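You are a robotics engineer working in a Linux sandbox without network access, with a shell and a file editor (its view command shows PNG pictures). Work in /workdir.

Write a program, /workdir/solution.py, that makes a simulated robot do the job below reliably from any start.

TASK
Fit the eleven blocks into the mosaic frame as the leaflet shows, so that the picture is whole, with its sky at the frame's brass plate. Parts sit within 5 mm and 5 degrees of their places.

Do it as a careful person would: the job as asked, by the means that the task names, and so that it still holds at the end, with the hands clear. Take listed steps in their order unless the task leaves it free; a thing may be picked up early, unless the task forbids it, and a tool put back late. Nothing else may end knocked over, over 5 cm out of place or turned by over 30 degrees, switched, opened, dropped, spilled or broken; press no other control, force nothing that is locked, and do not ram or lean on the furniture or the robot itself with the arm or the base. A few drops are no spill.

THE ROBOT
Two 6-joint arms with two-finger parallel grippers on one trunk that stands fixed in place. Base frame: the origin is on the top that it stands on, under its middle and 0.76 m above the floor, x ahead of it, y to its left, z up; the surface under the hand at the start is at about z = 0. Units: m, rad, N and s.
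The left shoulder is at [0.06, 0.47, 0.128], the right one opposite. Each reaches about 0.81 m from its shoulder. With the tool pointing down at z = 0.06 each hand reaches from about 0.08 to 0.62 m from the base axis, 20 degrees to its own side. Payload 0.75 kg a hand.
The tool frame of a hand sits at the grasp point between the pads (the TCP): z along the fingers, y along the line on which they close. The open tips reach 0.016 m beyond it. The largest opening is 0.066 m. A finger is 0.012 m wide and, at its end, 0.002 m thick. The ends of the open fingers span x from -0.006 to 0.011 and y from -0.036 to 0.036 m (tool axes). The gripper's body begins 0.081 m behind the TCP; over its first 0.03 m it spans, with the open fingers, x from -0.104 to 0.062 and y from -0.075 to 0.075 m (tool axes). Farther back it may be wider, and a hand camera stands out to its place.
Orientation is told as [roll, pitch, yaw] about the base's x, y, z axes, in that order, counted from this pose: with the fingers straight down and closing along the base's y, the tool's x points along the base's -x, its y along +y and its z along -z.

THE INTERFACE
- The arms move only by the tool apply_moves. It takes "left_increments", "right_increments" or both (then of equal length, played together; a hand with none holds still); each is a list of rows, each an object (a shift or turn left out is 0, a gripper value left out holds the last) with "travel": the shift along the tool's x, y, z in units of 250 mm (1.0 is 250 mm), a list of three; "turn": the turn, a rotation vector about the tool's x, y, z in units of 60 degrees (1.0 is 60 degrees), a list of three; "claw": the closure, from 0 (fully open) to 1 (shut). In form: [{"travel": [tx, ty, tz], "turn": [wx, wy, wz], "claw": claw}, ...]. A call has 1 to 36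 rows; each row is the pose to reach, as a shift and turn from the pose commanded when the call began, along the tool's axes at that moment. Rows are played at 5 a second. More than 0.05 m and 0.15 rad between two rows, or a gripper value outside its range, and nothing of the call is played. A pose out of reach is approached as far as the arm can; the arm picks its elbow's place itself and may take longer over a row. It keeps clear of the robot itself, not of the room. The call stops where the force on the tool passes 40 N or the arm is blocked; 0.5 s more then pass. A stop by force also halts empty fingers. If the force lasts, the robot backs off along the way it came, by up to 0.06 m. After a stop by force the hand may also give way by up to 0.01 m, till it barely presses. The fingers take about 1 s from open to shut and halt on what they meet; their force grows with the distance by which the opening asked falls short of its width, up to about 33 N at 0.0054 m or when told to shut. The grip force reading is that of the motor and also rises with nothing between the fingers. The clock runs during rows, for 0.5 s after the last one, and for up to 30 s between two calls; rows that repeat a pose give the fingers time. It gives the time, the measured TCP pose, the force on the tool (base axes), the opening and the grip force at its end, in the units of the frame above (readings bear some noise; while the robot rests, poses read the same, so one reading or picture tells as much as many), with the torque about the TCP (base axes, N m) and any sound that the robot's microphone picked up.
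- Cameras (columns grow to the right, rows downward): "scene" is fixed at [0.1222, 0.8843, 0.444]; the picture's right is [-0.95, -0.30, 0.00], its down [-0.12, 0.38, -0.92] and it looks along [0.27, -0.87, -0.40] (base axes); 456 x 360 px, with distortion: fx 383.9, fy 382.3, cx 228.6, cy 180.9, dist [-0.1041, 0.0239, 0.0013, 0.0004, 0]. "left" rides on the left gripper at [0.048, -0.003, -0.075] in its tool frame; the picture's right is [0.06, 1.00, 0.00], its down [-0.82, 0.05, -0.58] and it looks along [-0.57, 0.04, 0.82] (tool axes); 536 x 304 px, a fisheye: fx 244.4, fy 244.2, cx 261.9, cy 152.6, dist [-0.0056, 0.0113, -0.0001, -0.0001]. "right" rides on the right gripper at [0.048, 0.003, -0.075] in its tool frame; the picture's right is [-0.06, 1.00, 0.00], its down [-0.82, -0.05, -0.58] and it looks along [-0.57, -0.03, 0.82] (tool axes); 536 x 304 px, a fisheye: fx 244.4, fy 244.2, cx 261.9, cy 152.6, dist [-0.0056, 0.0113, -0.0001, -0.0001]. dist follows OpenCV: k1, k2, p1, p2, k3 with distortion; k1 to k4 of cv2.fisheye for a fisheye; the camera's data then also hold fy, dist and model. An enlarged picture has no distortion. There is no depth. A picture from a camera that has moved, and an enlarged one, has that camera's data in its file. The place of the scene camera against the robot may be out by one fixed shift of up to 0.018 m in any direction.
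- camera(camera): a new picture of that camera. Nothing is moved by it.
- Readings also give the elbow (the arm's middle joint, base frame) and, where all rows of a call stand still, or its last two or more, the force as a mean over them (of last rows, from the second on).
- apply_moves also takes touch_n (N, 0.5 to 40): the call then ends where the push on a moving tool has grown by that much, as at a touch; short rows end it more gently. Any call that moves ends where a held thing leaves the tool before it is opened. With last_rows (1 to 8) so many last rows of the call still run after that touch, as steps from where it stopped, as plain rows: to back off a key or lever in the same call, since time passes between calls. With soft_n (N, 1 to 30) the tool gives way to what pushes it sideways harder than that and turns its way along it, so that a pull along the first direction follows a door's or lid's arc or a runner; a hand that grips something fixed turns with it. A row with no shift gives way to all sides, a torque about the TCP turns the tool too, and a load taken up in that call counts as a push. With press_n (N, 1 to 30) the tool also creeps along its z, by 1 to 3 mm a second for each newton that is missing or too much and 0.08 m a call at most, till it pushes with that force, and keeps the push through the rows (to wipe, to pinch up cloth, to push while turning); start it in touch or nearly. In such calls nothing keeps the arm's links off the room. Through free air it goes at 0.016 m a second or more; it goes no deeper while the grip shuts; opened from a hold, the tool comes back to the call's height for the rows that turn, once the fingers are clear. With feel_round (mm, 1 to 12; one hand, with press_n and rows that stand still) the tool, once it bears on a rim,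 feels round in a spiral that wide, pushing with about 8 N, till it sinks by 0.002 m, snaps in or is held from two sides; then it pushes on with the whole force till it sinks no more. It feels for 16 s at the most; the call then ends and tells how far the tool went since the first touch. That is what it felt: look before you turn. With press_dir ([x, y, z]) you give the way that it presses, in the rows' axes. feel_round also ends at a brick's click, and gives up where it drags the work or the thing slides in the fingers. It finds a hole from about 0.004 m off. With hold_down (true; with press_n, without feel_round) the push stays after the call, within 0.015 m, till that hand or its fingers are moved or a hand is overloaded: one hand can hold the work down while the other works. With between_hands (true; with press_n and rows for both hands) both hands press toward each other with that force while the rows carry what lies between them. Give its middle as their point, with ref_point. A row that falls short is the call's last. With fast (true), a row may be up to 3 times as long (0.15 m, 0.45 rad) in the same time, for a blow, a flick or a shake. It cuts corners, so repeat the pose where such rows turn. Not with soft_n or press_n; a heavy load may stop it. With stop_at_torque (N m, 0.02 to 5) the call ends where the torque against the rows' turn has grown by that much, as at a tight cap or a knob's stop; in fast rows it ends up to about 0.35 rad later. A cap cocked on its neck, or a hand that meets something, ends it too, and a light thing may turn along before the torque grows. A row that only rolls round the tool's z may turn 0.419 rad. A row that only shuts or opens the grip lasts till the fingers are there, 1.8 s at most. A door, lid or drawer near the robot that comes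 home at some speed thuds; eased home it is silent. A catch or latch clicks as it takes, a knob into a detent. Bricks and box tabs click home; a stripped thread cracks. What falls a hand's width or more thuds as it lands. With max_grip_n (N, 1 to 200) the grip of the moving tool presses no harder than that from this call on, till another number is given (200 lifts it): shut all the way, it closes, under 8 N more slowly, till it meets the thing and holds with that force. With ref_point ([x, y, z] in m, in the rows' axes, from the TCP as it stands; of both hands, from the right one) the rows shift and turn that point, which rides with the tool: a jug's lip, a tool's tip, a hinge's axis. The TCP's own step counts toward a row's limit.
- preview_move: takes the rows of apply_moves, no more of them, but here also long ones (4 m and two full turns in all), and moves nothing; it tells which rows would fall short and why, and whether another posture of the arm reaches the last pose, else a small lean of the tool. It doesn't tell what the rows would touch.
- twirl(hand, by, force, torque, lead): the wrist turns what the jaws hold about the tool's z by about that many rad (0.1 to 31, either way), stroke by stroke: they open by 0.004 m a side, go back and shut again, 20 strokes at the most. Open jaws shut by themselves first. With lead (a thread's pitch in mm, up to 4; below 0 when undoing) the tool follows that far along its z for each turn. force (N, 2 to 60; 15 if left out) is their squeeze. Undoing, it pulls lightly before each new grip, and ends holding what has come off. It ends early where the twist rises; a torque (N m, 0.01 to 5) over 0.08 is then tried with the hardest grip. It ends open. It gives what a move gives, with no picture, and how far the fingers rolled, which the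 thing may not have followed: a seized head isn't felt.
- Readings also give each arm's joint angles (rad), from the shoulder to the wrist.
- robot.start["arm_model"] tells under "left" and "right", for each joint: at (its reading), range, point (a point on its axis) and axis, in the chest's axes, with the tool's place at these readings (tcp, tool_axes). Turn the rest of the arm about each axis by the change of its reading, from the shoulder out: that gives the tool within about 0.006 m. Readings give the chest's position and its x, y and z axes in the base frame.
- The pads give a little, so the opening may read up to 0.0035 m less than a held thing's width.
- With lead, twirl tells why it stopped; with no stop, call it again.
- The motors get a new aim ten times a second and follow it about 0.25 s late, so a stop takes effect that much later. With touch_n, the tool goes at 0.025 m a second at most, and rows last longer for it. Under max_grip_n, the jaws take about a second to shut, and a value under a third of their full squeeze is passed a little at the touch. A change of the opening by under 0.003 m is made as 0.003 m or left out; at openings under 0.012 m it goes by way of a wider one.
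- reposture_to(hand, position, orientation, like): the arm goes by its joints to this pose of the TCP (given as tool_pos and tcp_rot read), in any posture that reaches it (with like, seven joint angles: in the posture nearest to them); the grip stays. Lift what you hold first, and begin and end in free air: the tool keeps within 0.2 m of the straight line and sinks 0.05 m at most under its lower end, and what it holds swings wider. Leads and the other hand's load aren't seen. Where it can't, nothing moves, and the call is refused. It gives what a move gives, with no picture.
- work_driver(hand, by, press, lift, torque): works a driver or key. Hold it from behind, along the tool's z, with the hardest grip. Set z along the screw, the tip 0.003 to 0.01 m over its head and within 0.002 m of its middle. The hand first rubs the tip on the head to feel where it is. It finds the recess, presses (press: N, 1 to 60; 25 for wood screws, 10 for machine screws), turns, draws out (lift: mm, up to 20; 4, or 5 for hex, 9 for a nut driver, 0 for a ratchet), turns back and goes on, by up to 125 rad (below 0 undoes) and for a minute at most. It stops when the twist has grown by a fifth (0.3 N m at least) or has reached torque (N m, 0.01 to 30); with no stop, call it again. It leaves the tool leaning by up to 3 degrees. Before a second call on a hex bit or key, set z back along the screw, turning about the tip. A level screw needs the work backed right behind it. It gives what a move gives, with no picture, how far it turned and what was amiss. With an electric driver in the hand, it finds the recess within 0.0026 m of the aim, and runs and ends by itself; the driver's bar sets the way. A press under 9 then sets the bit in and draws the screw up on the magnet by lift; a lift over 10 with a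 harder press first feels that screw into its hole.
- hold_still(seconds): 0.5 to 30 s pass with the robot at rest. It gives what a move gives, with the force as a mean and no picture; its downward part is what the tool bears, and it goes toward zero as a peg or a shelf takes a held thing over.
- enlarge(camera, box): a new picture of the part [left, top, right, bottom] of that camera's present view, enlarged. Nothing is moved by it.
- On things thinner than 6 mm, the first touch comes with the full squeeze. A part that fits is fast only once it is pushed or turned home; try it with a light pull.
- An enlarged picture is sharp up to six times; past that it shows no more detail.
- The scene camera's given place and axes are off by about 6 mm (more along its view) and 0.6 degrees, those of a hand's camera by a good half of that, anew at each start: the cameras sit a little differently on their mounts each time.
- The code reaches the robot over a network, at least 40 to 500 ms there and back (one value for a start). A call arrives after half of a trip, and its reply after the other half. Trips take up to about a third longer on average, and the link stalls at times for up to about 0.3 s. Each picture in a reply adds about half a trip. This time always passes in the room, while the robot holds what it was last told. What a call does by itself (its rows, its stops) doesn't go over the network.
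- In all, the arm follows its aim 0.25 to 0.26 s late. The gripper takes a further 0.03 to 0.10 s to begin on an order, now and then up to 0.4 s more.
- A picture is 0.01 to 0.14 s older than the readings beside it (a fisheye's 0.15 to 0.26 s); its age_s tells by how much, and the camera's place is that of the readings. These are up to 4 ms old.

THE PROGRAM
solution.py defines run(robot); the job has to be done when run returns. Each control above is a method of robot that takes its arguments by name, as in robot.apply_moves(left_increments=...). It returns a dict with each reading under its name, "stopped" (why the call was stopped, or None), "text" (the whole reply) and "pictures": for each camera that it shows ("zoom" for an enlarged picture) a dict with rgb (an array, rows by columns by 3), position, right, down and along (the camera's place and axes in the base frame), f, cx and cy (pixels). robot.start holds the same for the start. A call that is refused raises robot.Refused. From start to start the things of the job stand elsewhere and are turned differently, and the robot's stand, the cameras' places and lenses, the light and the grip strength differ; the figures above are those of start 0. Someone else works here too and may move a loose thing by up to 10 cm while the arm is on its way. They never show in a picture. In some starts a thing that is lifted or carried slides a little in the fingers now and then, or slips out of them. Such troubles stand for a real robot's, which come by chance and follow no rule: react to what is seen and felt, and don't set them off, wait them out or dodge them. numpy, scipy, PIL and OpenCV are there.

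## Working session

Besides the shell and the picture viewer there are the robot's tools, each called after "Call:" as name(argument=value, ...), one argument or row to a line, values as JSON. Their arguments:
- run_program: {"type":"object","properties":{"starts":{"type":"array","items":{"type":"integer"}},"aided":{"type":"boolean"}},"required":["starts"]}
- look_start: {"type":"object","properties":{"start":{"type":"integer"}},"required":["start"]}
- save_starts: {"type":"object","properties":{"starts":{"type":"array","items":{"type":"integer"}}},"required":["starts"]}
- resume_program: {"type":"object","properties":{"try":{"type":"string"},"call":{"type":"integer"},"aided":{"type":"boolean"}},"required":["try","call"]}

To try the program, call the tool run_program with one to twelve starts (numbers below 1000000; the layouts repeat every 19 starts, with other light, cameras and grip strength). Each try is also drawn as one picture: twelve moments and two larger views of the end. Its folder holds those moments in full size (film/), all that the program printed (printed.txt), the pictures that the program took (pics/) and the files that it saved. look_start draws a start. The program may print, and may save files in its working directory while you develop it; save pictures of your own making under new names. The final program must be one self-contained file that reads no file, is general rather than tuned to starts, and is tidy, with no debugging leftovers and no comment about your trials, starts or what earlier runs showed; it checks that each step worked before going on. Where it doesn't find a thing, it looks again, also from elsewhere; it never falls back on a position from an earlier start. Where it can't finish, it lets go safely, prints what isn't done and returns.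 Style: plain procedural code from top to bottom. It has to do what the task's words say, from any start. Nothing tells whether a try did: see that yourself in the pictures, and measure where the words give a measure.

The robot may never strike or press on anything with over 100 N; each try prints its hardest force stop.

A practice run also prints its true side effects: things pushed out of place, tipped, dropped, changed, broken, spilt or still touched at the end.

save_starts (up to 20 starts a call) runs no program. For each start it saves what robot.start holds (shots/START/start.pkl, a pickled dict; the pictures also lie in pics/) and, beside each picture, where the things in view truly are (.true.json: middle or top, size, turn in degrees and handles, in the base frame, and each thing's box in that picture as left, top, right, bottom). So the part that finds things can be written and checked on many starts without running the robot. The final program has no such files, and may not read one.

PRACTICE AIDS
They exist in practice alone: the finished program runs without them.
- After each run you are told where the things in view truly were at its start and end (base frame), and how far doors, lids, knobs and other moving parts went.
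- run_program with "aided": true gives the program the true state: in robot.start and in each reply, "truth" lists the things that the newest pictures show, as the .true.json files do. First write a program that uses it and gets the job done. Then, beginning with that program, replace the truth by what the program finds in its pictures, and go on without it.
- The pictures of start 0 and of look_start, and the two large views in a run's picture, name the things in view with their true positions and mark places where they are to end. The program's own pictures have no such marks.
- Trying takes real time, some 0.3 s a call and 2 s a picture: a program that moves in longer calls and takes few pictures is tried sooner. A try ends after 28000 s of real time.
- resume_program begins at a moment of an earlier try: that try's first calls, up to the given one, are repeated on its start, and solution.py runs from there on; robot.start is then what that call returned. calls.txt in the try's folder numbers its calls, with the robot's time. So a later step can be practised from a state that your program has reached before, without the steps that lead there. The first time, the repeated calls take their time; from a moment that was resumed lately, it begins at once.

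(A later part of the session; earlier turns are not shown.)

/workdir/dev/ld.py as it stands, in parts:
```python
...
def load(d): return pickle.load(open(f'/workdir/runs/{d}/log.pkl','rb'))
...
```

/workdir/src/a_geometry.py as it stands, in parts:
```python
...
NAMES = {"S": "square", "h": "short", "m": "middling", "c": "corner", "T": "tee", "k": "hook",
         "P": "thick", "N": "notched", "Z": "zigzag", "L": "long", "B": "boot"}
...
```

Call:
run_program(
  starts=[380,381,382,383,384,385,386,387,388,389,390,391],
  aided=true,
)

```text
start 380: the program ran to its end; ended at 756 s after 542 calls; force stops 0; side effects: none; picture: runs/046_start380/film.png
truly, at the start (base frame, m): square mosaic block middle [0.257, -0.454, 0.01], turned -144.0 degrees; short mosaic block middle [0.407, -0.367, 0.019], turned -175.0 degrees; middling mosaic block middle [0.408, -0.27, 0.019], turned 92.0 degrees; corner mosaic block middle [0.209, -0.289, 0.015], turned -18.0 degrees; hook mosaic block middle [0.311, -0.197, 0.019], turned -89.0 degrees; tee mosaic block middle [0.408, 0.185, 0.019], turned 89.0 degrees; notched mosaic block middle [0.292, 0.273, 0.019], turned -88.0 degrees; thick mosaic block middle [0.408, -0.185, 0.019], turned 91.0 degrees; long mosaic block middle [0.303, 0.411, 0.018], turned 78.0 degrees; zigzag mosaic block middle [0.292, 0.185, 0.019], turned -92.0 degrees; boot mosaic block middle [0.408, 0.273, 0.019], turned 90.0 degrees; drying box door middle [0.501, -0.226, 0.127], turned to 0.0 degrees (shut 0.0, open 110.0); mosaic frame middle [0.35, 0.0, 0.021], turned -90.0 degrees; mosaic work board middle [0.35, 0.0, 0.008], turned -90.0 degrees; mosaic leaflet middle [0.555, 0.18, 0.143], turned -90.0 degrees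; drying box knob middle [0.494, -0.404, 0.08], turned to -35.0 degrees (shut -35.0, open 35.0)
truly, at the end (base frame, m): square mosaic block middle [0.408, 0.072, 0.031], turned -90.0 degrees; short mosaic block middle [0.408, 0.03, 0.031], turned -90.0 degrees; middling mosaic block middle [0.394, 0.001, 0.031], turned -90.0 degrees; corner mosaic block middle [0.408, -0.042, 0.031], turned -90.0 degrees; hook mosaic block middle [0.394, -0.07, 0.031], turned -90.0 degrees; tee mosaic block middle [0.338, 0.071, 0.031], turned -90.0 degrees; notched mosaic block middle [0.338, 0.043, 0.031], turned -90.0 degrees; thick mosaic block middle [0.338, -0.04, 0.031], turned -91.0 degrees; long mosaic block middle [0.283, 0.044, 0.031], turned -90.0 degrees; zigzag mosaic block middle [0.31, -0.012, 0.031], turned -90.0 degrees; boot mosaic block middle [0.31, -0.068, 0.031], turned -91.0 degrees; paint cup middle [0.42, 0.45, 0.03], turned -90.0 degrees; drying box plug middle [0.42, -0.598, 0.16], turned 180.0 degrees; drying box knob middle [0.494, -0.404, 0.08], turned to -35.0 degrees (shut -35.0, open 35.0); drying box door middle [0.501, -0.226, 0.127], turned to 0.0 degrees (shut 0.0, open 110.0); glue bowl middle [0.42, 0.565, 0.021], turned -90.0 degrees
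truly, parts that move: drying box door turns from 0 (shut) to 110 (open) degrees: 0 at the start, 0 to 0 on the way, 0 at the end; drying box knob turns from -35 (shut) to 35 (open) degrees: -35 at the start, -35 to -35 on the way, -35 at the end
The picture is whole.
542 END kBcPZmhLNTS worst 2.2 mm 0.5 deg

start 381: the program ran to its end; ended at 816 s after 564 calls; force stops 0; side effects: none; picture: runs/046_start381/film.png
truly, at the start (base frame, m): square mosaic block middle [0.279, -0.428, 0.015], turned 165.0 degrees; short mosaic block middle [0.365, -0.362, 0.019], turned -102.0 degrees; middling mosaic block middle [0.479, -0.317, 0.015], turned 0.0 degrees; corner mosaic block middle [0.267, -0.269, 0.019], turned -126.0 degrees; hook mosaic block middle [0.292, -0.185, 0.019], turned -89.0 degrees; tee mosaic block middle [0.419, 0.17, 0.019], turned 95.0 degrees; notched mosaic block middle [0.275, 0.28, 0.019], turned -67.0 degrees; thick mosaic block middle [0.431, -0.208, 0.019], turned 72.0 degrees; long mosaic block middle [0.269, 0.395, 0.019], turned 45.0 degrees; zigzag mosaic block middle [0.275, 0.176, 0.019], turned -65.0 degrees; boot mosaic block middle [0.408, 0.273, 0.019], turned 90.0 degrees; mosaic leaflet middle [0.555, 0.18, 0.143], turned -90.0 degrees; mosaic frame middle [0.35, 0.0, 0.021], turned -90.0 degrees; mosaic work board middle [0.35, 0.0, 0.008], turned -90.0 degrees; drying box door middle [0.501, -0.226, 0.127], turned to -0.0 degrees (shut 0.0, open 110.0); paint cup middle [0.42, 0.45, 0.03], turned -90.0 degrees
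truly, at the end (base frame, m): square mosaic block middle [0.408, 0.071, 0.031], turned -90.0 degrees; short mosaic block middle [0.407, 0.03, 0.031], turned -90.0 degrees; middling mosaic block middle [0.393, 0.001, 0.031], turned -90.0 degrees; corner mosaic block middle [0.407, -0.043, 0.031], turned -90.0 degrees; hook mosaic block middle [0.393, -0.07, 0.031], turned -90.0 degrees; tee mosaic block middle [0.338, 0.07, 0.031], turned -90.0 degrees; notched mosaic block middle [0.338, 0.043, 0.031], turned -90.0 degrees; thick mosaic block middle [0.338, -0.04, 0.031], turned -91.0 degrees; long mosaic block middle [0.283, 0.043, 0.031], turned -90.0 degrees; zigzag mosaic block middle [0.309, -0.012, 0.031], turned -90.0 degrees; boot mosaic block middle [0.31, -0.068, 0.031], turned -91.0 degrees; paint cup middle [0.42, 0.45, 0.03], turned -90.0 degrees; drying box plug middle [0.42, -0.598, 0.16], turned 180.0 degrees; drying box knob middle [0.494, -0.404, 0.08], turned to -35.0 degrees (shut -35.0, open 35.0); drying box door middle [0.501, -0.226, 0.127], turned to -0.0 degrees (shut 0.0, open 110.0); glue bowl middle [0.42, 0.565, 0.021], turned -90.0 degrees
truly, parts that move: drying box door turns from 0 (shut) to 110 (open) degrees: -0 at the start, -0 to -0 on the way, -0 at the end; drying box knob turns from -35 (shut) to 35 (open) degrees: -35 at the start, -35 to -35 on the way, -35 at the end
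202 SETBACK the corner block is not where it was
The picture is whole.
564 END kBcPZmhLNTS worst 1.5 mm 0.9 deg

start 382: the program ran to its end; ended at 828 s after 562 calls; force stops 0; side effects: none; picture: runs/046_start382/film.png
truly, at the start (base frame, m): square mosaic block middle [0.289, -0.426, 0.019], turned -66.0 degrees; short mosaic block middle [0.409, -0.42, 0.019], turned 73.0 degrees; middling mosaic block middle [0.398, -0.349, 0.019], turned 65.0 degrees; corner mosaic block middle [0.21, -0.325, 0.016], turned -163.0 degrees; hook mosaic block middle [0.295, -0.208, 0.019], turned 93.0 degrees; tee mosaic block middle [0.408, 0.135, 0.019], turned 89.0 degrees; notched mosaic block middle [0.292, 0.223, 0.019], turned -88.0 degrees; thick mosaic block middle [0.408, -0.235, 0.019], turned 91.0 degrees; long mosaic block middle [0.315, 0.3, 0.019], turned 1.0 degrees; zigzag mosaic block middle [0.292, 0.135, 0.019], turned -92.0 degrees; boot mosaic block middle [0.408, 0.223, 0.019], turned 90.0 degrees; mosaic leaflet middle [0.555, 0.13, 0.143], turned -90.0 degrees; mosaic frame middle [0.35, -0.05, 0.021], turned -90.0 degrees; mosaic work board middle [0.35, -0.05, 0.008], turned -90.0 degrees; drying box door middle [0.501, -0.276, 0.127], turned to 0.0 degrees (shut 0.0, open 110.0); press screw middle [0.72, 0.119, 0.203], turned to 0.0 degrees (shut 0.0, open 1620.0)
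truly, at the end (base frame, m): square mosaic block middle [0.408, 0.023, 0.031], turned -90.0 degrees; short mosaic block middle [0.408, -0.018, 0.031], turned -90.0 degrees; middling mosaic block middle [0.394, -0.048, 0.031], turned -91.0 degrees; corner mosaic block middle [0.408, -0.091, 0.031], turned -90.0 degrees; hook mosaic block middle [0.394, -0.119, 0.031], turned -90.0 degrees; tee mosaic block middle [0.339, 0.023, 0.031], turned -90.0 degrees; notched mosaic block middle [0.339, -0.005, 0.031], turned -90.0 degrees; thick mosaic block middle [0.339, -0.088, 0.031], turned -91.0 degrees; long mosaic block middle [0.283, -0.005, 0.031], turned -90.0 degrees; zigzag mosaic block middle [0.31, -0.06, 0.031], turned -90.0 degrees; boot mosaic block middle [0.311, -0.116, 0.031], turned -90.0 degrees; paint cup middle [0.42, 0.4, 0.03], turned -90.0 degrees; drying box knob middle [0.494, -0.454, 0.08], turned to -35.0 degrees (shut -35.0, open 35.0); drying box door middle [0.501, -0.276, 0.127], turned to 0.0 degrees (shut 0.0, open 110.0); glue bowl middle [0.42, 0.515, 0.021], turned -90.0 degrees; drying box plug middle [0.42, -0.648, 0.16], turned 180.0 degrees
truly, parts that move: drying box door turns from 0 (shut) to 110 (open) degrees: 0 at the start, 0 to 0 on the way, 0 at the end; press screw turns from 0 (shut) to 1620 (open) degrees: 0 at the start, 0 to 0 on the way, 0 at the end; drying box knob turns from -35 (shut) to 35 (open) degrees: -35 at the start, -35 to -35 on the way, -35 at the end
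104 SETBACK the fingers did not get down beside the short block
291 SETBACK the hook block is not where it was
The picture is whole.
562 END kBcPZmhLNTS worst 1.9 mm 1.3 deg

start 383: the program ran to its end; ended at 854 s after 514 calls; force stops 0; side effects: none; picture: runs/046_start383/film.png
truly, at the start (base frame, m): square mosaic block middle [0.248, -0.389, 0.019], turned -141.0 degrees; short mosaic block middle [0.401, -0.366, 0.019], turned 142.0 degrees; middling mosaic block middle [0.408, -0.27, 0.019], turned 92.0 degrees; corner mosaic block middle [0.213, -0.285, 0.015], turned 176.0 degrees; hook mosaic block middle [0.272, -0.192, 0.019], turned 31.0 degrees; tee mosaic block middle [0.439, 0.179, 0.019], turned -1.0 degrees; notched mosaic block middle [0.292, 0.273, 0.019], turned -88.0 degrees; thick mosaic block middle [0.466, -0.178, 0.019], turned -178.0 degrees; long mosaic block middle [0.299, 0.402, 0.019], turned -30.0 degrees; zigzag mosaic block middle [0.292, 0.185, 0.019], turned -92.0 degrees; boot mosaic block middle [0.408, 0.273, 0.019], turned 90.0 degrees; drying box door middle [0.501, -0.226, 0.127], turned to -0.0 degrees (shut 0.0, open 110.0); mosaic frame middle [0.35, 0.0, 0.021], turned -90.0 degrees; mosaic work board middle [0.35, 0.0, 0.008], turned -90.0 degrees; mosaic leaflet middle [0.555, 0.18, 0.143], turned -90.0 degrees; drying box knob middle [0.494, -0.404, 0.08], turned to -35.0 degrees (shut -35.0, open 35.0)
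truly, at the end (base frame, m): square mosaic block middle [0.413, 0.08, 0.031], turned -90.0 degrees; short mosaic block middle [0.413, 0.038, 0.031], turned -90.0 degrees; middling mosaic block middle [0.399, 0.009, 0.031], turned -90.0 degrees; corner mosaic block middle [0.413, -0.034, 0.031], turned -89.0 degrees; hook mosaic block middle [0.399, -0.062, 0.031], turned -89.0 degrees; tee mosaic block middle [0.344, 0.079, 0.031], turned -90.0 degrees; notched mosaic block middle [0.344, 0.051, 0.031], turned -90.0 degrees; thick mosaic block middle [0.344, -0.032, 0.031], turned -90.0 degrees; long mosaic block middle [0.287, 0.051, 0.031], turned -90.0 degrees; zigzag mosaic block middle [0.314, -0.004, 0.031], turned -90.0 degrees; boot mosaic block middle [0.314, -0.06, 0.031], turned -90.0 degrees; paint cup middle [0.42, 0.45, 0.03], turned -90.0 degrees; drying box plug middle [0.42, -0.598, 0.16], turned 180.0 degrees; drying box knob middle [0.494, -0.404, 0.08], turned to -35.0 degrees (shut -35.0, open 35.0); drying box door middle [0.501, -0.226, 0.127], turned to -0.0 degrees (shut 0.0, open 110.0); glue bowl middle [0.42, 0.565, 0.021], turned -90.0 degrees
truly, parts that move: drying box door turns from 0 (shut) to 110 (open) degrees: -0 at the start, -0 to -0 on the way, -0 at the end; drying box knob turns from -35 (shut) to 35 (open) degrees: -35 at the start, -35 to -35 on the way, -35 at the end
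94 SETBACK out of the right arm's reach
134 SETBACK the middling block lies differently than was thought
The picture is whole.
514 END kBcPZmhLNTS worst 2.0 mm 1.1 deg

start 384: the program ran to its end; ended at 795 s after 550 calls; force stops 0; side effects: none; picture: runs/046_start384/film.png
truly, at the start (base frame, m): square mosaic block middle [0.29, -0.355, 0.019], turned -178.0 degrees; short mosaic block middle [0.41, -0.353, 0.019], turned 30.0 degrees; middling mosaic block middle [0.374, -0.265, 0.019], turned -72.0 degrees; corner mosaic block middle [0.158, -0.337, 0.01], turned -121.0 degrees; hook mosaic block middle [0.25, -0.201, 0.019], turned 118.0 degrees; tee mosaic block middle [0.408, 0.185, 0.019], turned 89.0 degrees; notched mosaic block middle [0.292, 0.273, 0.019], turned -88.0 degrees; thick mosaic block middle [0.408, -0.185, 0.019], turned 91.0 degrees; long mosaic block middle [0.269, 0.375, 0.019], turned -178.0 degrees; zigzag mosaic block middle [0.273, 0.187, 0.019], turned -100.0 degrees; boot mosaic block middle [0.408, 0.273, 0.019], turned 90.0 degrees; drying box door middle [0.501, -0.226, 0.127], turned to 0.0 degrees (shut 0.0, open 110.0); mosaic frame middle [0.35, 0.0, 0.021], turned -90.0 degrees; mosaic leaflet middle [0.555, 0.18, 0.143], turned -90.0 degrees; mosaic work board middle [0.35, 0.0, 0.008], turned -90.0 degrees; drying box knob middle [0.494, -0.404, 0.08], turned to -35.0 degrees (shut -35.0, open 35.0)
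truly, at the end (base frame, m): square mosaic block middle [0.408, 0.072, 0.031], turned -90.0 degrees; short mosaic block middle [0.408, 0.031, 0.031], turned -90.0 degrees; middling mosaic block middle [0.394, 0.001, 0.031], turned -91.0 degrees; corner mosaic block middle [0.408, -0.042, 0.031], turned -90.0 degrees; hook mosaic block middle [0.394, -0.069, 0.031], turned -90.0 degrees; tee mosaic block middle [0.339, 0.071, 0.031], turned -90.0 degrees; notched mosaic block middle [0.339, 0.044, 0.031], turned -90.0 degrees; thick mosaic block middle [0.338, -0.039, 0.031], turned -91.0 degrees; long mosaic block middle [0.283, 0.044, 0.031], turned -90.0 degrees; zigzag mosaic block middle [0.31, -0.011, 0.031], turned -90.0 degrees; boot mosaic block middle [0.31, -0.067, 0.031], turned -90.0 degrees; paint cup middle [0.42, 0.45, 0.03], turned -90.0 degrees; drying box plug middle [0.42, -0.598, 0.16], turned 180.0 degrees; drying box knob middle [0.494, -0.404, 0.08], turned to -35.0 degrees (shut -35.0, open 35.0); drying box door middle [0.501, -0.226, 0.127], turned to 0.0 degrees (shut 0.0, open 110.0); glue bowl middle [0.42, 0.565, 0.021], turned -90.0 degrees
truly, parts that move: drying box door turns from 0 (shut) to 110 (open) degrees: 0 at the start, 0 to 0 on the way, 0 at the end; drying box knob turns from -35 (shut) to 35 (open) degrees: -35 at the start, -35 to -35 on the way, -35 at the end
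The picture is whole.
550 END kBcPZmhLNTS worst 2.2 mm 0.9 deg

start 385: the program ran to its end; ended at 823 s after 557 calls; force stops 0; side effects: none; picture: runs/046_start385/film.png
truly, at the start (base frame, m): square mosaic block middle [0.218, -0.477, 0.01], turned -150.0 degrees; short mosaic block middle [0.426, -0.41, 0.017], turned 15.0 degrees; middling mosaic block middle [0.408, -0.27, 0.019], turned 92.0 degrees; corner mosaic block middle [0.127, -0.247, 0.01], turned 148.0 degrees; hook mosaic block middle [0.292, -0.185, 0.019], turned -89.0 degrees; tee mosaic block middle [0.408, 0.185, 0.019], turned 89.0 degrees; notched mosaic block middle [0.292, 0.273, 0.019], turned -88.0 degrees; thick mosaic block middle [0.408, -0.185, 0.019], turned 91.0 degrees; long mosaic block middle [0.294, 0.381, 0.019], turned -59.0 degrees; zigzag mosaic block middle [0.292, 0.185, 0.019], turned -92.0 degrees; boot mosaic block middle [0.408, 0.273, 0.019], turned 90.0 degrees; drying box door middle [0.501, -0.226, 0.127], turned to 0.0 degrees (shut 0.0, open 110.0); mosaic frame middle [0.35, 0.0, 0.021], turned -90.0 degrees; mosaic leaflet middle [0.555, 0.18, 0.143], turned -90.0 degrees; mosaic work board middle [0.35, 0.0, 0.008], turned -90.0 degrees; paint cup middle [0.42, 0.45, 0.03], turned -90.0 degrees
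truly, at the end (base frame, m): square mosaic block middle [0.408, 0.072, 0.031], turned -90.0 degrees; short mosaic block middle [0.408, 0.031, 0.031], turned -90.0 degrees; middling mosaic block middle [0.394, 0.002, 0.031], turned -90.0 degrees; corner mosaic block middle [0.408, -0.041, 0.031], turned -90.0 degrees; hook mosaic block middle [0.394, -0.069, 0.031], turned -90.0 degrees; tee mosaic block middle [0.339, 0.071, 0.031], turned -90.0 degrees; notched mosaic block middle [0.339, 0.044, 0.031], turned -90.0 degrees; thick mosaic block middle [0.339, -0.04, 0.031], turned -90.0 degrees; long mosaic block middle [0.283, 0.044, 0.031], turned -91.0 degrees; zigzag mosaic block middle [0.31, -0.012, 0.031], turned -91.0 degrees; boot mosaic block middle [0.31, -0.067, 0.031], turned -91.0 degrees; drying box plug middle [0.42, -0.598, 0.16], turned 180.0 degrees; paint cup middle [0.42, 0.45, 0.03], turned -90.0 degrees; drying box knob middle [0.494, -0.404, 0.08], turned to -35.0 degrees (shut -35.0, open 35.0); drying box door middle [0.501, -0.226, 0.127], turned to 0.0 degrees (shut 0.0, open 110.0); glue bowl middle [0.42, 0.565, 0.021], turned -90.0 degrees
truly, parts that move: drying box door turns from 0 (shut) to 110 (open) degrees: 0 at the start, 0 to 0 on the way, 0 at the end; drying box knob turns from -35 (shut) to 35 (open) degrees: -35 at the start, -35 to -35 on the way, -35 at the end
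110 SETBACK the short block lies differently than was thought
The picture is whole.
557 END kBcPZmhLNTS worst 2.2 mm 0.8 deg

start 386: the program ran to its end; ended at 720 s after 502 calls; force stops 0; side effects: none; picture: runs/046_start386/film.png
truly, at the start (base frame, m): square mosaic block middle [0.219, -0.487, 0.017], turned -172.0 degrees; short mosaic block middle [0.396, -0.512, 0.014], turned 91.0 degrees; middling mosaic block middle [0.401, -0.405, 0.019], turned 7.0 degrees; corner mosaic block middle [0.229, -0.379, 0.019], turned -8.0 degrees; hook mosaic block middle [0.281, -0.281, 0.019], turned 101.0 degrees; tee mosaic block middle [0.408, 0.085, 0.019], turned 89.0 degrees; notched mosaic block middle [0.292, 0.173, 0.019], turned -88.0 degrees; thick mosaic block middle [0.408, -0.285, 0.019], turned 91.0 degrees; long mosaic block middle [0.267, 0.319, 0.016], turned 135.0 degrees; zigzag mosaic block middle [0.292, 0.085, 0.019], turned -92.0 degrees; boot mosaic block middle [0.408, 0.173, 0.019], turned 90.0 degrees; drying box door middle [0.501, -0.326, 0.127], turned to 0.0 degrees (shut 0.0, open 110.0); mosaic leaflet middle [0.555, 0.08, 0.143], turned -90.0 degrees; mosaic frame middle [0.35, -0.1, 0.021], turned -90.0 degrees; drying box knob middle [0.494, -0.504, 0.08], turned to -35.0 degrees (shut -35.0, open 35.0); mosaic work board middle [0.35, -0.1, 0.008], turned -90.0 degrees
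truly, at the end (base frame, m): square mosaic block middle [0.408, -0.028, 0.031], turned -90.0 degrees; short mosaic block middle [0.408, -0.069, 0.031], turned -90.0 degrees; middling mosaic block middle [0.394, -0.097, 0.031], turned -89.0 degrees; corner mosaic block middle [0.408, -0.139, 0.031], turned -90.0 degrees; hook mosaic block middle [0.394, -0.17, 0.031], turned -90.0 degrees; tee mosaic block middle [0.339, -0.029, 0.031], turned -90.0 degrees; notched mosaic block middle [0.339, -0.056, 0.031], turned -90.0 degrees; thick mosaic block middle [0.339, -0.139, 0.031], turned -90.0 degrees; long mosaic block middle [0.282, -0.056, 0.031], turned -90.0 degrees; zigzag mosaic block middle [0.31, -0.111, 0.031], turned -90.0 degrees; boot mosaic block middle [0.309, -0.167, 0.031], turned -90.0 degrees; drying box door middle [0.501, -0.326, 0.127], turned to 0.0 degrees (shut 0.0, open 110.0); paint cup middle [0.42, 0.35, 0.03], turned -90.0 degrees; glue bowl middle [0.42, 0.465, 0.021], turned -90.0 degrees; drying box knob middle [0.494, -0.504, 0.08], turned to -35.0 degrees (shut -35.0, open 35.0); bead jar lid middle [0.57, 0.36, 0.087], turned -90.0 degrees
truly, parts that move: drying box door turns from 0 (shut) to 110 (open) degrees: 0 at the start, 0 to 0 on the way, 0 at the end; drying box knob turns from -35 (shut) to 35 (open) degrees: -35 at the start, -35 to -35 on the way, -35 at the end
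169 SETBACK the corner block is not where it was
The picture is whole.
502 END kBPcZmhLNTS worst 2.8 mm 0.7 deg

start 387: the program ran to its end; ended at 709 s after 248 calls; force stops 0; side effects: none; picture: runs/046_start387/film.png
truly, at the start (base frame, m): square mosaic block middle [0.266, -0.366, 0.019], turned -178.0 degrees; short mosaic block middle [0.398, -0.416, 0.015], turned 60.0 degrees; middling mosaic block middle [0.467, -0.276, 0.019], turned 178.0 degrees; corner mosaic block middle [0.247, -0.271, 0.019], turned -157.0 degrees; hook mosaic block middle [0.292, -0.185, 0.019], turned -89.0 degrees; tee mosaic block middle [0.425, 0.177, 0.019], turned -170.0 degrees; notched mosaic block middle [0.292, 0.273, 0.019], turned -88.0 degrees; thick mosaic block middle [0.408, -0.185, 0.019], turned 91.0 degrees; long mosaic block middle [0.324, 0.418, 0.017], turned 83.0 degrees; zigzag mosaic block middle [0.292, 0.185, 0.019], turned -92.0 degrees; boot mosaic block middle [0.417, 0.353, 0.019], turned 72.0 degrees; drying box door middle [0.501, -0.226, 0.127], turned to 0.0 degrees (shut 0.0, open 110.0); mosaic frame middle [0.35, 0.0, 0.021], turned -90.0 degrees; mosaic work board middle [0.35, 0.0, 0.008], turned -90.0 degrees; mosaic leaflet middle [0.555, 0.18, 0.143], turned -90.0 degrees; paint cup middle [0.42, 0.45, 0.03], turned -90.0 degrees
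truly, at the end (base frame, m): square mosaic block middle [0.409, 0.074, 0.031], turned -90.0 degrees; short mosaic block middle [0.409, 0.032, 0.031], turned -90.0 degrees; middling mosaic block middle [0.469, -0.274, 0.019], turned 178.0 degrees; corner mosaic block middle [0.249, -0.269, 0.019], turned -157.0 degrees; hook mosaic block middle [0.294, -0.183, 0.019], turned -89.0 degrees; tee mosaic block middle [0.426, 0.179, 0.019], turned -170.0 degrees; notched mosaic block middle [0.293, 0.275, 0.019], turned -88.0 degrees; thick mosaic block middle [0.41, -0.183, 0.019], turned 91.0 degrees; long mosaic block middle [0.325, 0.42, 0.017], turned 84.0 degrees; zigzag mosaic block middle [0.293, 0.187, 0.019], turned -92.0 degrees; boot mosaic block middle [0.418, 0.355, 0.019], turned 72.0 degrees; paint cup middle [0.42, 0.45, 0.03], turned -90.0 degrees; drying box plug middle [0.42, -0.598, 0.16], turned 180.0 degrees; drying box knob middle [0.494, -0.404, 0.08], turned to -35.0 degrees (shut -35.0, open 35.0); drying box door middle [0.501, -0.226, 0.127], turned to 0.0 degrees (shut 0.0, open 110.0); glue bowl middle [0.42, 0.565, 0.021], turned -90.0 degrees
truly, parts that move: drying box door turns from 0 (shut) to 110 (open) degrees: 0 at the start, 0 to 0 on the way, 0 at the end; drying box knob turns from -35 (shut) to 35 (open) degrees: -35 at the start, -35 to -35 on the way, -35 at the end
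155 SETBACK the middling block lies differently than was thought
Not done: the picture was not seen whole. Blocks not in place: middling, corner, tee, hook, thick, notched, zigzag, long, boot. Last trouble: the middling block lies differently than was thought.
248 END Sh worst 1.6 mm 0.0 deg

start 388: the program ran to its end; ended at 783 s after 498 calls; force stops 0; side effects: none; picture: runs/046_start388/film.png
truly, at the start (base frame, m): square mosaic block middle [0.239, -0.463, 0.017], turned 147.0 degrees; short mosaic block middle [0.387, -0.437, 0.019], turned 156.0 degrees; middling mosaic block middle [0.358, -0.32, 0.019], turned 92.0 degrees; corner mosaic block middle [0.197, -0.318, 0.019], turned 139.0 degrees; hook mosaic block middle [0.242, -0.235, 0.019], turned -89.0 degrees; tee mosaic block middle [0.358, 0.135, 0.019], turned 89.0 degrees; notched mosaic block middle [0.223, 0.234, 0.019], turned 16.0 degrees; thick mosaic block middle [0.358, -0.235, 0.019], turned 91.0 degrees; long mosaic block middle [0.269, 0.375, 0.016], turned 84.0 degrees; zigzag mosaic block middle [0.242, 0.135, 0.019], turned -92.0 degrees; boot mosaic block middle [0.363, 0.271, 0.019], turned 124.0 degrees; mosaic leaflet middle [0.505, 0.13, 0.143], turned -90.0 degrees; drying box door middle [0.451, -0.276, 0.127], turned to 0.0 degrees (shut 0.0, open 110.0); mosaic frame middle [0.3, -0.05, 0.021], turned -90.0 degrees; mosaic work board middle [0.3, -0.05, 0.008], turned -90.0 degrees; paint cup middle [0.37, 0.4, 0.03], turned -90.0 degrees
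truly, at the end (base frame, m): square mosaic block middle [0.362, 0.029, 0.031], turned -90.0 degrees; short mosaic block middle [0.362, -0.012, 0.031], turned -90.0 degrees; middling mosaic block middle [0.348, -0.042, 0.031], turned -91.0 degrees; corner mosaic block middle [0.362, -0.084, 0.031], turned -89.0 degrees; hook mosaic block middle [0.348, -0.112, 0.031], turned -90.0 degrees; tee mosaic block middle [0.292, 0.029, 0.031], turned -90.0 degrees; notched mosaic block middle [0.292, 0.001, 0.031], turned -90.0 degrees; thick mosaic block middle [0.292, -0.082, 0.031], turned -90.0 degrees; long mosaic block middle [0.237, 0.001, 0.031], turned -90.0 degrees; zigzag mosaic block middle [0.264, -0.054, 0.031], turned -90.0 degrees; boot mosaic block middle [0.264, -0.11, 0.031], turned -91.0 degrees; paint cup middle [0.37, 0.4, 0.03], turned -90.0 degrees; drying box knob middle [0.444, -0.454, 0.08], turned to -35.0 degrees (shut -35.0, open 35.0); drying box door middle [0.451, -0.276, 0.127], turned to 0.0 degrees (shut 0.0, open 110.0); glue bowl middle [0.37, 0.515, 0.021], turned -90.0 degrees; bead jar lid middle [0.52, 0.41, 0.087], turned -90.0 degrees
truly, parts that move: drying box door turns from 0 (shut) to 110 (open) degrees: 0 at the start, 0 to 0 on the way, 0 at the end; drying box knob turns from -35 (shut) to 35 (open) degrees: -35 at the start, -35 to -35 on the way, -35 at the end
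71 SETBACK the short block lies differently than was thought
240 SETBACK the hook block caught on the rim
The picture is whole.
498 END kBcPZmhLNTS worst 2.9 mm 0.9 deg

start 389: the program ran to its end; ended at 832 s after 585 calls; force stops 0; side effects: none; picture: runs/046_start389/film.png
truly, at the start (base frame, m): square mosaic block middle [0.288, -0.379, 0.019], turned 142.0 degrees; short mosaic block middle [0.375, -0.363, 0.019], turned 48.0 degrees; middling mosaic block middle [0.408, -0.27, 0.019], turned 92.0 degrees; corner mosaic block middle [0.188, -0.233, 0.01], turned -112.0 degrees; hook mosaic block middle [0.303, -0.202, 0.019], turned 128.0 degrees; tee mosaic block middle [0.408, 0.185, 0.019], turned 89.0 degrees; notched mosaic block middle [0.292, 0.273, 0.019], turned -88.0 degrees; thick mosaic block middle [0.432, -0.171, 0.019], turned 85.0 degrees; long mosaic block middle [0.266, 0.423, 0.016], turned -78.0 degrees; zigzag mosaic block middle [0.267, 0.182, 0.019], turned -10.0 degrees; boot mosaic block middle [0.392, 0.323, 0.019], turned -23.0 degrees; drying box door middle [0.501, -0.226, 0.127], turned to 0.0 degrees (shut 0.0, open 110.0); mosaic frame middle [0.35, 0.0, 0.021], turned -90.0 degrees; mosaic leaflet middle [0.555, 0.18, 0.143], turned -90.0 degrees; mosaic work board middle [0.35, 0.0, 0.008], turned -90.0 degrees; paint cup middle [0.42, 0.45, 0.03], turned -90.0 degrees
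truly, at the end (base frame, m): square mosaic block middle [0.41, 0.075, 0.031], turned -90.0 degrees; short mosaic block middle [0.41, 0.034, 0.031], turned -90.0 degrees; middling mosaic block middle [0.396, 0.004, 0.031], turned -91.0 degrees; corner mosaic block middle [0.41, -0.039, 0.031], turned -89.0 degrees; hook mosaic block middle [0.396, -0.067, 0.031], turned -90.0 degrees; tee mosaic block middle [0.341, 0.075, 0.031], turned -90.0 degrees; notched mosaic block middle [0.341, 0.047, 0.031], turned -90.0 degrees; thick mosaic block middle [0.34, -0.037, 0.031], turned -91.0 degrees; long mosaic block middle [0.285, 0.047, 0.031], turned -91.0 degrees; zigzag mosaic block middle [0.312, -0.009, 0.031], turned -91.0 degrees; boot mosaic block middle [0.312, -0.065, 0.031], turned -91.0 degrees; paint cup middle [0.42, 0.45, 0.03], turned -90.0 degrees; drying box knob middle [0.494, -0.404, 0.08], turned to -35.0 degrees (shut -35.0, open 35.0); drying box plug middle [0.42, -0.598, 0.16], turned 180.0 degrees; drying box door middle [0.501, -0.226, 0.127], turned to 0.0 degrees (shut 0.0, open 110.0); glue bowl middle [0.42, 0.565, 0.021], turned -90.0 degrees
truly, parts that move: drying box door turns from 0 (shut) to 110 (open) degrees: 0 at the start, 0 to 0 on the way, 0 at the end; drying box knob turns from -35 (shut) to 35 (open) degrees: -35 at the start, -35 to -35 on the way, -35 at the end
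205 SETBACK no clear way for the right arm
273 SETBACK the right arm was stopped: stopped in row 12 (right hand): the held thing left the tool; the commanded pose is now the measured one
The picture is whole.
585 END kBcPZmhLNTS worst 2.4 mm 1.0 deg

start 390: the program ran to its end; ended at 657 s after 453 calls; force stops 0; side effects: none; picture: runs/046_start390/film.png
truly, at the start (base frame, m): square mosaic block middle [0.253, -0.46, 0.019], turned -60.0 degrees; short mosaic block middle [0.438, -0.42, 0.019], turned -152.0 degrees; middling mosaic block middle [0.451, -0.354, 0.019], turned -81.0 degrees; corner mosaic block middle [0.238, -0.376, 0.019], turned 167.0 degrees; hook mosaic block middle [0.32, -0.329, 0.019], turned -1.0 degrees; tee mosaic block middle [0.408, 0.085, 0.019], turned 89.0 degrees; notched mosaic block middle [0.292, 0.173, 0.019], turned -88.0 degrees; thick mosaic block middle [0.408, -0.285, 0.019], turned 91.0 degrees; long mosaic block middle [0.292, 0.258, 0.019], turned -15.0 degrees; zigzag mosaic block middle [0.296, 0.098, 0.019], turned -89.0 degrees; boot mosaic block middle [0.408, 0.173, 0.019], turned 90.0 degrees; drying box door middle [0.501, -0.326, 0.127], turned to 0.0 degrees (shut 0.0, open 110.0); mosaic frame middle [0.35, -0.1, 0.021], turned -90.0 degrees; mosaic work board middle [0.35, -0.1, 0.008], turned -90.0 degrees; mosaic leaflet middle [0.555, 0.08, 0.143], turned -90.0 degrees; drying box knob middle [0.494, -0.504, 0.08], turned to -35.0 degrees (shut -35.0, open 35.0)
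truly, at the end (base frame, m): square mosaic block middle [0.411, -0.024, 0.031], turned -90.0 degrees; short mosaic block middle [0.411, -0.065, 0.031], turned -90.0 degrees; middling mosaic block middle [0.397, -0.092, 0.031], turned -90.0 degrees; corner mosaic block middle [0.411, -0.136, 0.031], turned -89.0 degrees; hook mosaic block middle [0.397, -0.165, 0.031], turned -90.0 degrees; tee mosaic block middle [0.342, -0.024, 0.031], turned -90.0 degrees; notched mosaic block middle [0.342, -0.051, 0.031], turned -90.0 degrees; thick mosaic block middle [0.342, -0.134, 0.031], turned -89.0 degrees; long mosaic block middle [0.285, -0.052, 0.031], turned -90.0 degrees; zigzag mosaic block middle [0.314, -0.107, 0.031], turned -89.0 degrees; boot mosaic block middle [0.314, -0.165, 0.031], turned -90.0 degrees; drying box door middle [0.501, -0.326, 0.127], turned to 0.0 degrees (shut 0.0, open 110.0); paint cup middle [0.42, 0.35, 0.03], turned -90.0 degrees; glue bowl middle [0.42, 0.465, 0.021], turned -90.0 degrees; drying box knob middle [0.494, -0.504, 0.08], turned to -35.0 degrees (shut -35.0, open 35.0); bead jar lid middle [0.57, 0.36, 0.087], turned -90.0 degrees
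truly, parts that move: drying box door turns from 0 (shut) to 110 (open) degrees: 0 at the start, 0 to 0 on the way, 0 at the end; drying box knob turns from -35 (shut) to 35 (open) degrees: -35 at the start, -35 to -35 on the way, -35 at the end
283 SETBACK the notched block lies differently than was thought
The picture is whole.
453 END BkPcZmhLNTS worst 2.1 mm 0.6 deg

start 391: the program ran to its end; ended at 693 s after 490 calls; force stops 0; side effects: none; picture: runs/046_start391/film.png
truly, at the start (base frame, m): square mosaic block middle [0.233, -0.481, 0.015], turned -42.0 degrees; short mosaic block middle [0.345, -0.404, 0.019], turned 97.0 degrees; middling mosaic block middle [0.358, -0.32, 0.019], turned 92.0 degrees; corner mosaic block middle [0.24, -0.32, 0.019], turned -2.0 degrees; hook mosaic block middle [0.19, -0.233, 0.019], turned -178.0 degrees; tee mosaic block middle [0.358, 0.135, 0.019], turned 89.0 degrees; notched mosaic block middle [0.242, 0.223, 0.019], turned -88.0 degrees; thick mosaic block middle [0.358, -0.235, 0.019], turned 91.0 degrees; long mosaic block middle [0.32, 0.302, 0.019], turned 180.0 degrees; zigzag mosaic block middle [0.242, 0.135, 0.019], turned -92.0 degrees; boot mosaic block middle [0.358, 0.223, 0.019], turned 90.0 degrees; drying box door middle [0.451, -0.276, 0.127], turned to 0.0 degrees (shut 0.0, open 110.0); mosaic frame middle [0.3, -0.05, 0.021], turned -90.0 degrees; mosaic work board middle [0.3, -0.05, 0.008], turned -90.0 degrees; mosaic leaflet middle [0.505, 0.13, 0.143], turned -90.0 degrees; drying box knob middle [0.444, -0.454, 0.08], turned to -35.0 degrees (shut -35.0, open 35.0)
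truly, at the end (base frame, m): square mosaic block middle [0.359, 0.027, 0.031], turned -90.0 degrees; short mosaic block middle [0.359, -0.015, 0.031], turned -90.0 degrees; middling mosaic block middle [0.345, -0.044, 0.031], turned -91.0 degrees; corner mosaic block middle [0.359, -0.087, 0.031], turned -90.0 degrees; hook mosaic block middle [0.345, -0.115, 0.031], turned -90.0 degrees; tee mosaic block middle [0.29, 0.026, 0.031], turned -90.0 degrees; notched mosaic block middle [0.29, -0.001, 0.031], turned -90.0 degrees; thick mosaic block middle [0.29, -0.085, 0.031], turned -91.0 degrees; long mosaic block middle [0.235, -0.001, 0.031], turned -90.0 degrees; zigzag mosaic block middle [0.262, -0.057, 0.031], turned -90.0 degrees; boot mosaic block middle [0.261, -0.113, 0.031], turned -91.0 degrees; paint cup middle [0.37, 0.4, 0.03], turned -90.0 degrees; drying box knob middle [0.444, -0.454, 0.08], turned to -35.0 degrees (shut -35.0, open 35.0); drying box door middle [0.451, -0.276, 0.127], turned to 0.0 degrees (shut 0.0, open 110.0); glue bowl middle [0.37, 0.515, 0.021], turned -90.0 degrees; bead jar lid middle [0.52, 0.41, 0.087], turned -90.0 degrees
truly, parts that move: drying box door turns from 0 (shut) to 110 (open) degrees: 0 at the start, 0 to 0 on the way, 0 at the end; drying box knob turns from -35 (shut) to 35 (open) degrees: -35 at the start, -35 to -35 on the way, -35 at the end
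The picture is whole.
490 END kBcPZmhLNTS worst 2.0 mm 1.3 deg
```

View /workdir/runs/046_start383/film.png

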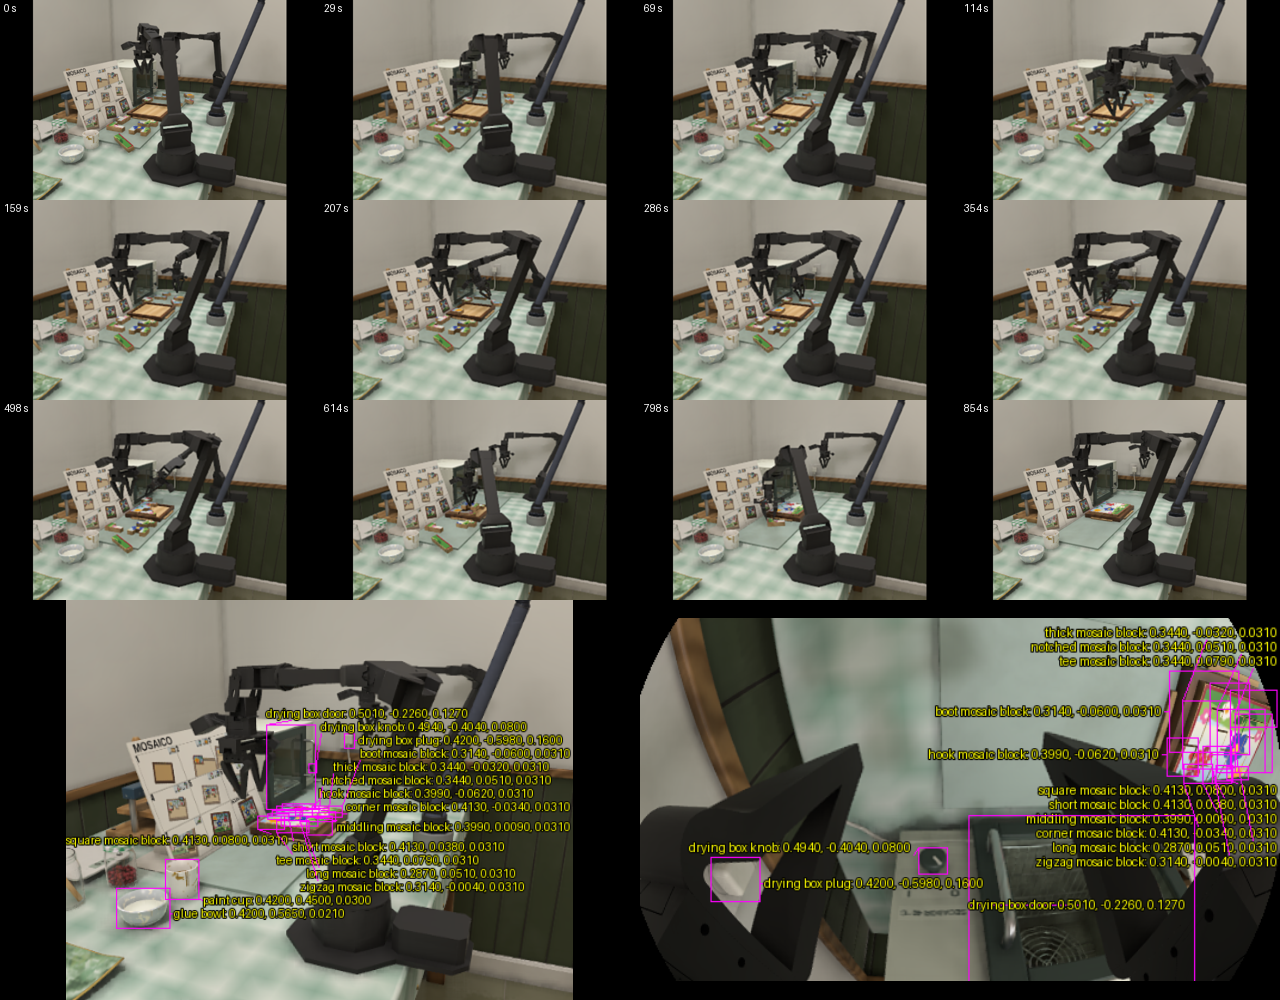

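```bash
cd /workdir; grep  "plan\|stroke\|SETBACK\|soft\|drawn\|sight m" runs/046_start387/say.txt | cut -c1-230 | sed -n 3,24p; ls runs/046_start383 runs/046_start383/film
```

```text
95 187s plan h right cost 2.09 at [0.0 0.0 -8.5] width 0.027 yaw 90 pitch 0 closing [-1.  0.  0.] open [42.0] draw 0 room [16.5 7.5] stage [0.0 -300.0 29.0 0.0 0.0 1047.2]
118 225s plan h right cost 0.62 at [0.0 0.0 -7.5] width 0.055 yaw 0 pitch 15 closing [0. 1. 0.] open [66.0] draw 0 room [17.2 5.5] stage None
153 274s   sight m 0.83 moved [4.2 -4.9 0.7 0.1 -38.5 -12.0] off [1.5 -3.4 2.1] yaw -1.1 tilt 2.3/0
153 274s plan m right cost 5.49 at [-3.5 19.2 -8.0] width 0.027 yaw 112 pitch -43 closing [-0.85 -0.45  0.26] open [48.8] draw 0.04 room [-6.9 -2.1] stage [30.0 -300.0 29.0 -0.0 -0.0 -2618.0]
155 294s   sight m 0.84 moved [-0.2 -0.7 -1.2 0.4 36.7 3.5] off [0.9 -4.2 0.8] yaw -0.9 tilt 0.2/0
155 294s SETBACK the middling block lies differently than was thought
159 301s   sight m 0.83 moved [0.1 0.6 1.3 -0.5 -38.1 -4.2] off [1.4 -3.6 2.2] yaw -1.2 tilt 2.3/0
159 301s plan m right cost 6.07 at [-3.5 19.2 -8.0] width 0.027 yaw 112 pitch -43 closing [-0.85 -0.45  0.26] open [48.8] draw 0.04 room [-6.8 -2.1] stage [30.0 -300.0 29.0 -0.0 -0.0 -2618.0]
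161 321s   sight m 0.85 moved [-0.0 -0.6 -1.5 0.7 38.3 4.7] off [1.0 -4.2 0.7] yaw -0.9 tilt 0.1/0
161 321s SETBACK the middling block lies differently than was thought
165 328s   sight m 0.83 moved [0.1 1.0 1.7 0.5 -36.7 -2.1] off [1.5 -3.2 2.3] yaw -1.0 tilt 2.3/0
165 328s plan m right cost 6.7 at [-3.5 19.2 -8.0] width 0.027 yaw 112 pitch -43 closing [-0.85 -0.45  0.26] open [48.8] draw 0.04 room [-6.9 -2.2] stage [30.0 -300.0 29.0 -0.0 -0.0 -2618.0]
167 348s   sight m 0.83 moved [-0.2 -0.9 -1.7 -0.7 36.6 1.6] off [1.0 -4.0 0.6] yaw -0.9 tilt 0.2/0
167 348s SETBACK the middling block lies differently than was thought
171 355s   sight m 0.84 moved [0.2 1.1 1.6 -0.4 -36.1 -2.2] off [1.5 -2.9 2.2] yaw -1.0 tilt 2.2/0
171 355s plan m right cost 7.3 at [-3.5 19.2 -8.0] width 0.027 yaw 112 pitch -43 closing [-0.85 -0.45  0.26] open [48.8] draw 0.04 room [-6.9 -2.2] stage [30.0 -300.0 29.0 -0.0 -0.0 -2618.0]
173 374s   sight m 0.84 moved [-0.1 -1.2 -1.5 0.5 36.1 2.6] off [1.0 -4.1 0.7] yaw -0.9 tilt 0.2/0
173 374s SETBACK the middling block lies differently than was thought
177 381s   sight m 0.84 moved [0.2 0.6 1.5 -0.6 -37.1 -3.5] off [1.6 -3.5 2.3] yaw -1.1 tilt 2.3/0
177 381s plan m right cost 7.91 at [-3.5 19.2 -8.0] width 0.027 yaw 112 pitch -43 closing [-0.85 -0.45  0.26] open [48.8] draw 0.04 room [-7.0 -2.3] stage [30.0 -300.0 29.0 -0.0 -0.0 -2618.0]
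179 401s   sight m 0.84 moved [-0.3 -1.0 -1.4 0.8 36.9 3.2] off [1.0 -4.4 0.9] yaw -0.9 tilt 0.2/0
179 401s SETBACK the middling block lies differently than was thought
runs/046_start383:
calls.txt
film
film.png
log.pkl
pics
printed.txt
say.txt
solution.py

runs/046_start383/film:
00_0s.png
01_29s.png
02_69s.png
03_114s.png
04_159s.png
05_207s.png
06_286s.png
07_354s.png
08_498s.png
09_614s.png
10_798s.png
11_854s.png
```

```bash
cd /workdir; python - <<'E'
from PIL import Image
im=Image.open('runs/046_start383/film.png');print(im.size)
a=im.crop((1130,640,1280,800)).resize((900,960),Image.LANCZOS)
b=Image.open('start0/pics/000_right.png');print(b.size)
s=Image.new('RGB',(900+b.size[0],960));s.paste(a,(0,0));s.paste(b,(900,0));s.paste(Image.open('start0/pics/000_left.png'),(900,480));s.save('v/a.png')
E
```

```text
(1280, 1000)
(536, 304)
```

View /workdir/v/a.png

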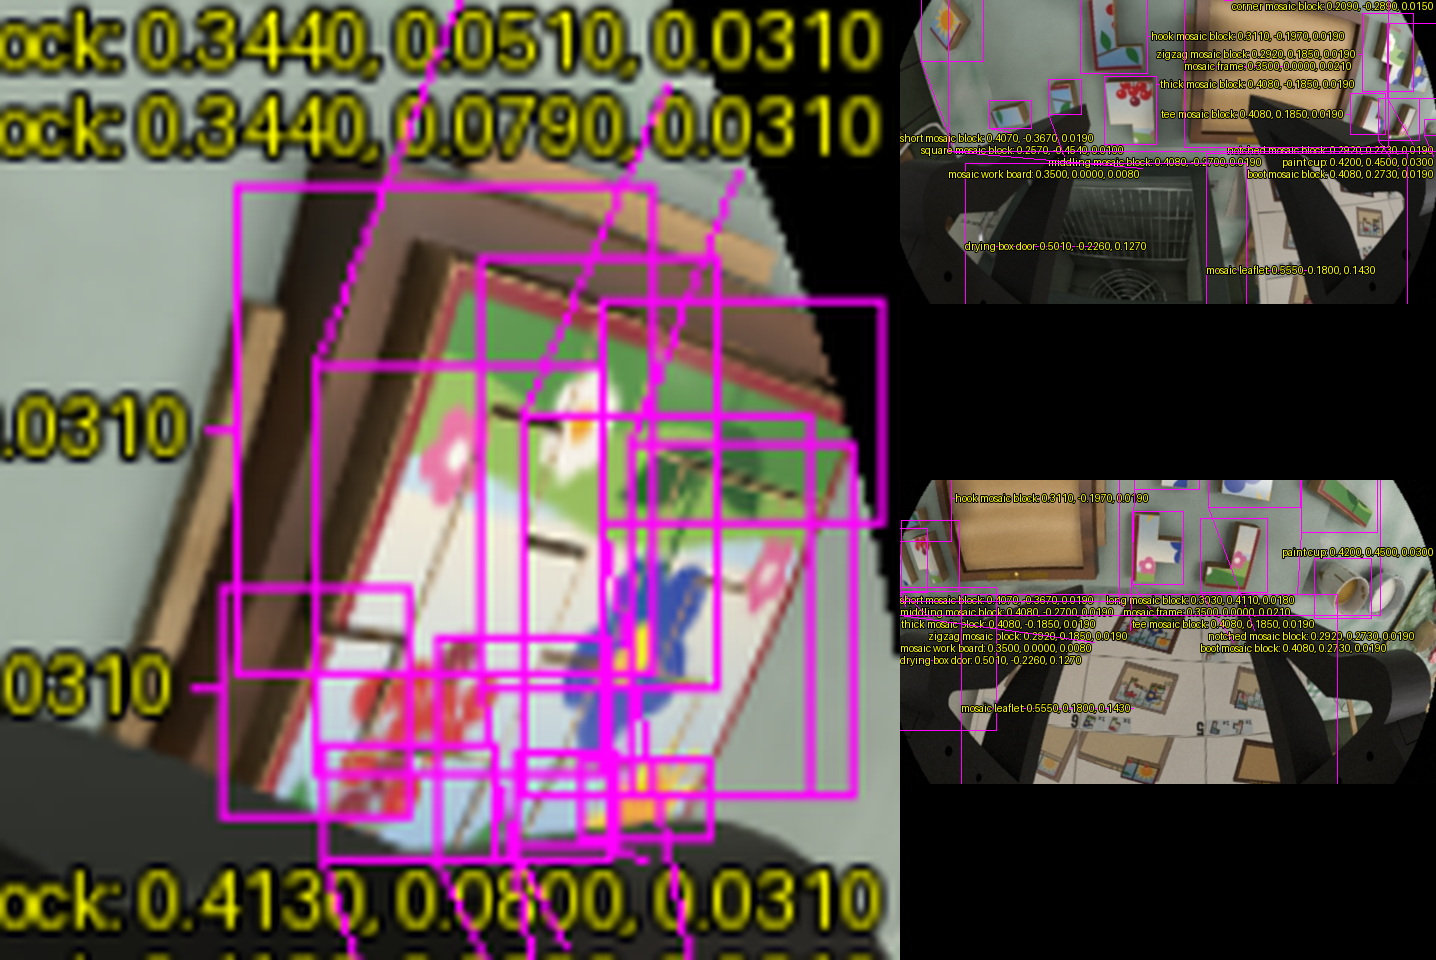

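```bash
cd /workdir/dev; cat > t46.py <<'E'
from lib import *
# drift of the board, from a loose block that lies on it (B) or S when seated
for d in sorted(glob.glob('../runs/%s_*'%sys.argv[1])):
    d=os.path.basename(d);last={};out=[];what=''
    for e in load(d):
        if e['tag']!='view':continue
        T=e['truth'];t=T.get('mosaic frame')
        if e['held']: what=e['held']
        sh=[]
        for k in ['frame']+e['seated']:
            t=T.get('mosaic frame' if k=='frame' else NAMES[k]+' mosaic block')
            if t:
                c=np.array(t['centre'][:2])
                if k in last: sh.append(c-last[k])
                last[k]=c
        if sh:
            m=np.median(sh,0)*1000
            if np.abs(m).max()>.6: out.append('%s%s%d(%.0f,%.0f)'%(what,'' if e['held'] else '.',e['call'],*m))
    print(d,' '.join(out))
E
python t46.py 046
```

```text
046_start380 h.134(1,1) m.200(1,0) N.397(0,1)
046_start381 S.104(0,1)
046_start382 S.70(1,1) N.408(0,1)
046_start383 h111(1,1) h.128(2,2) c.202(2,4) P.312(1,0)
046_start384 S.95(1,1) k.310(0,-1) N.402(0,1)
046_start385 S.106(1,1) N.415(0,1)
046_start386 S.95(1,1) m.166(0,1)
046_start387 S.95(1,1) h.149(1,2)
046_start388 S.67(1,1) h.104(1,1) m.140(3,5) P.316(0,-1) N.367(0,1)
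046_start389 S.79(2,2) h.135(1,1) m.193(1,1)
046_start390 S.66(1,1) h.98(2,3) m.126(1,2) B.447(0,2)
046_start391 S.59(1,1) m.156(3,4) k.256(-1,-1) N.346(0,3)
```

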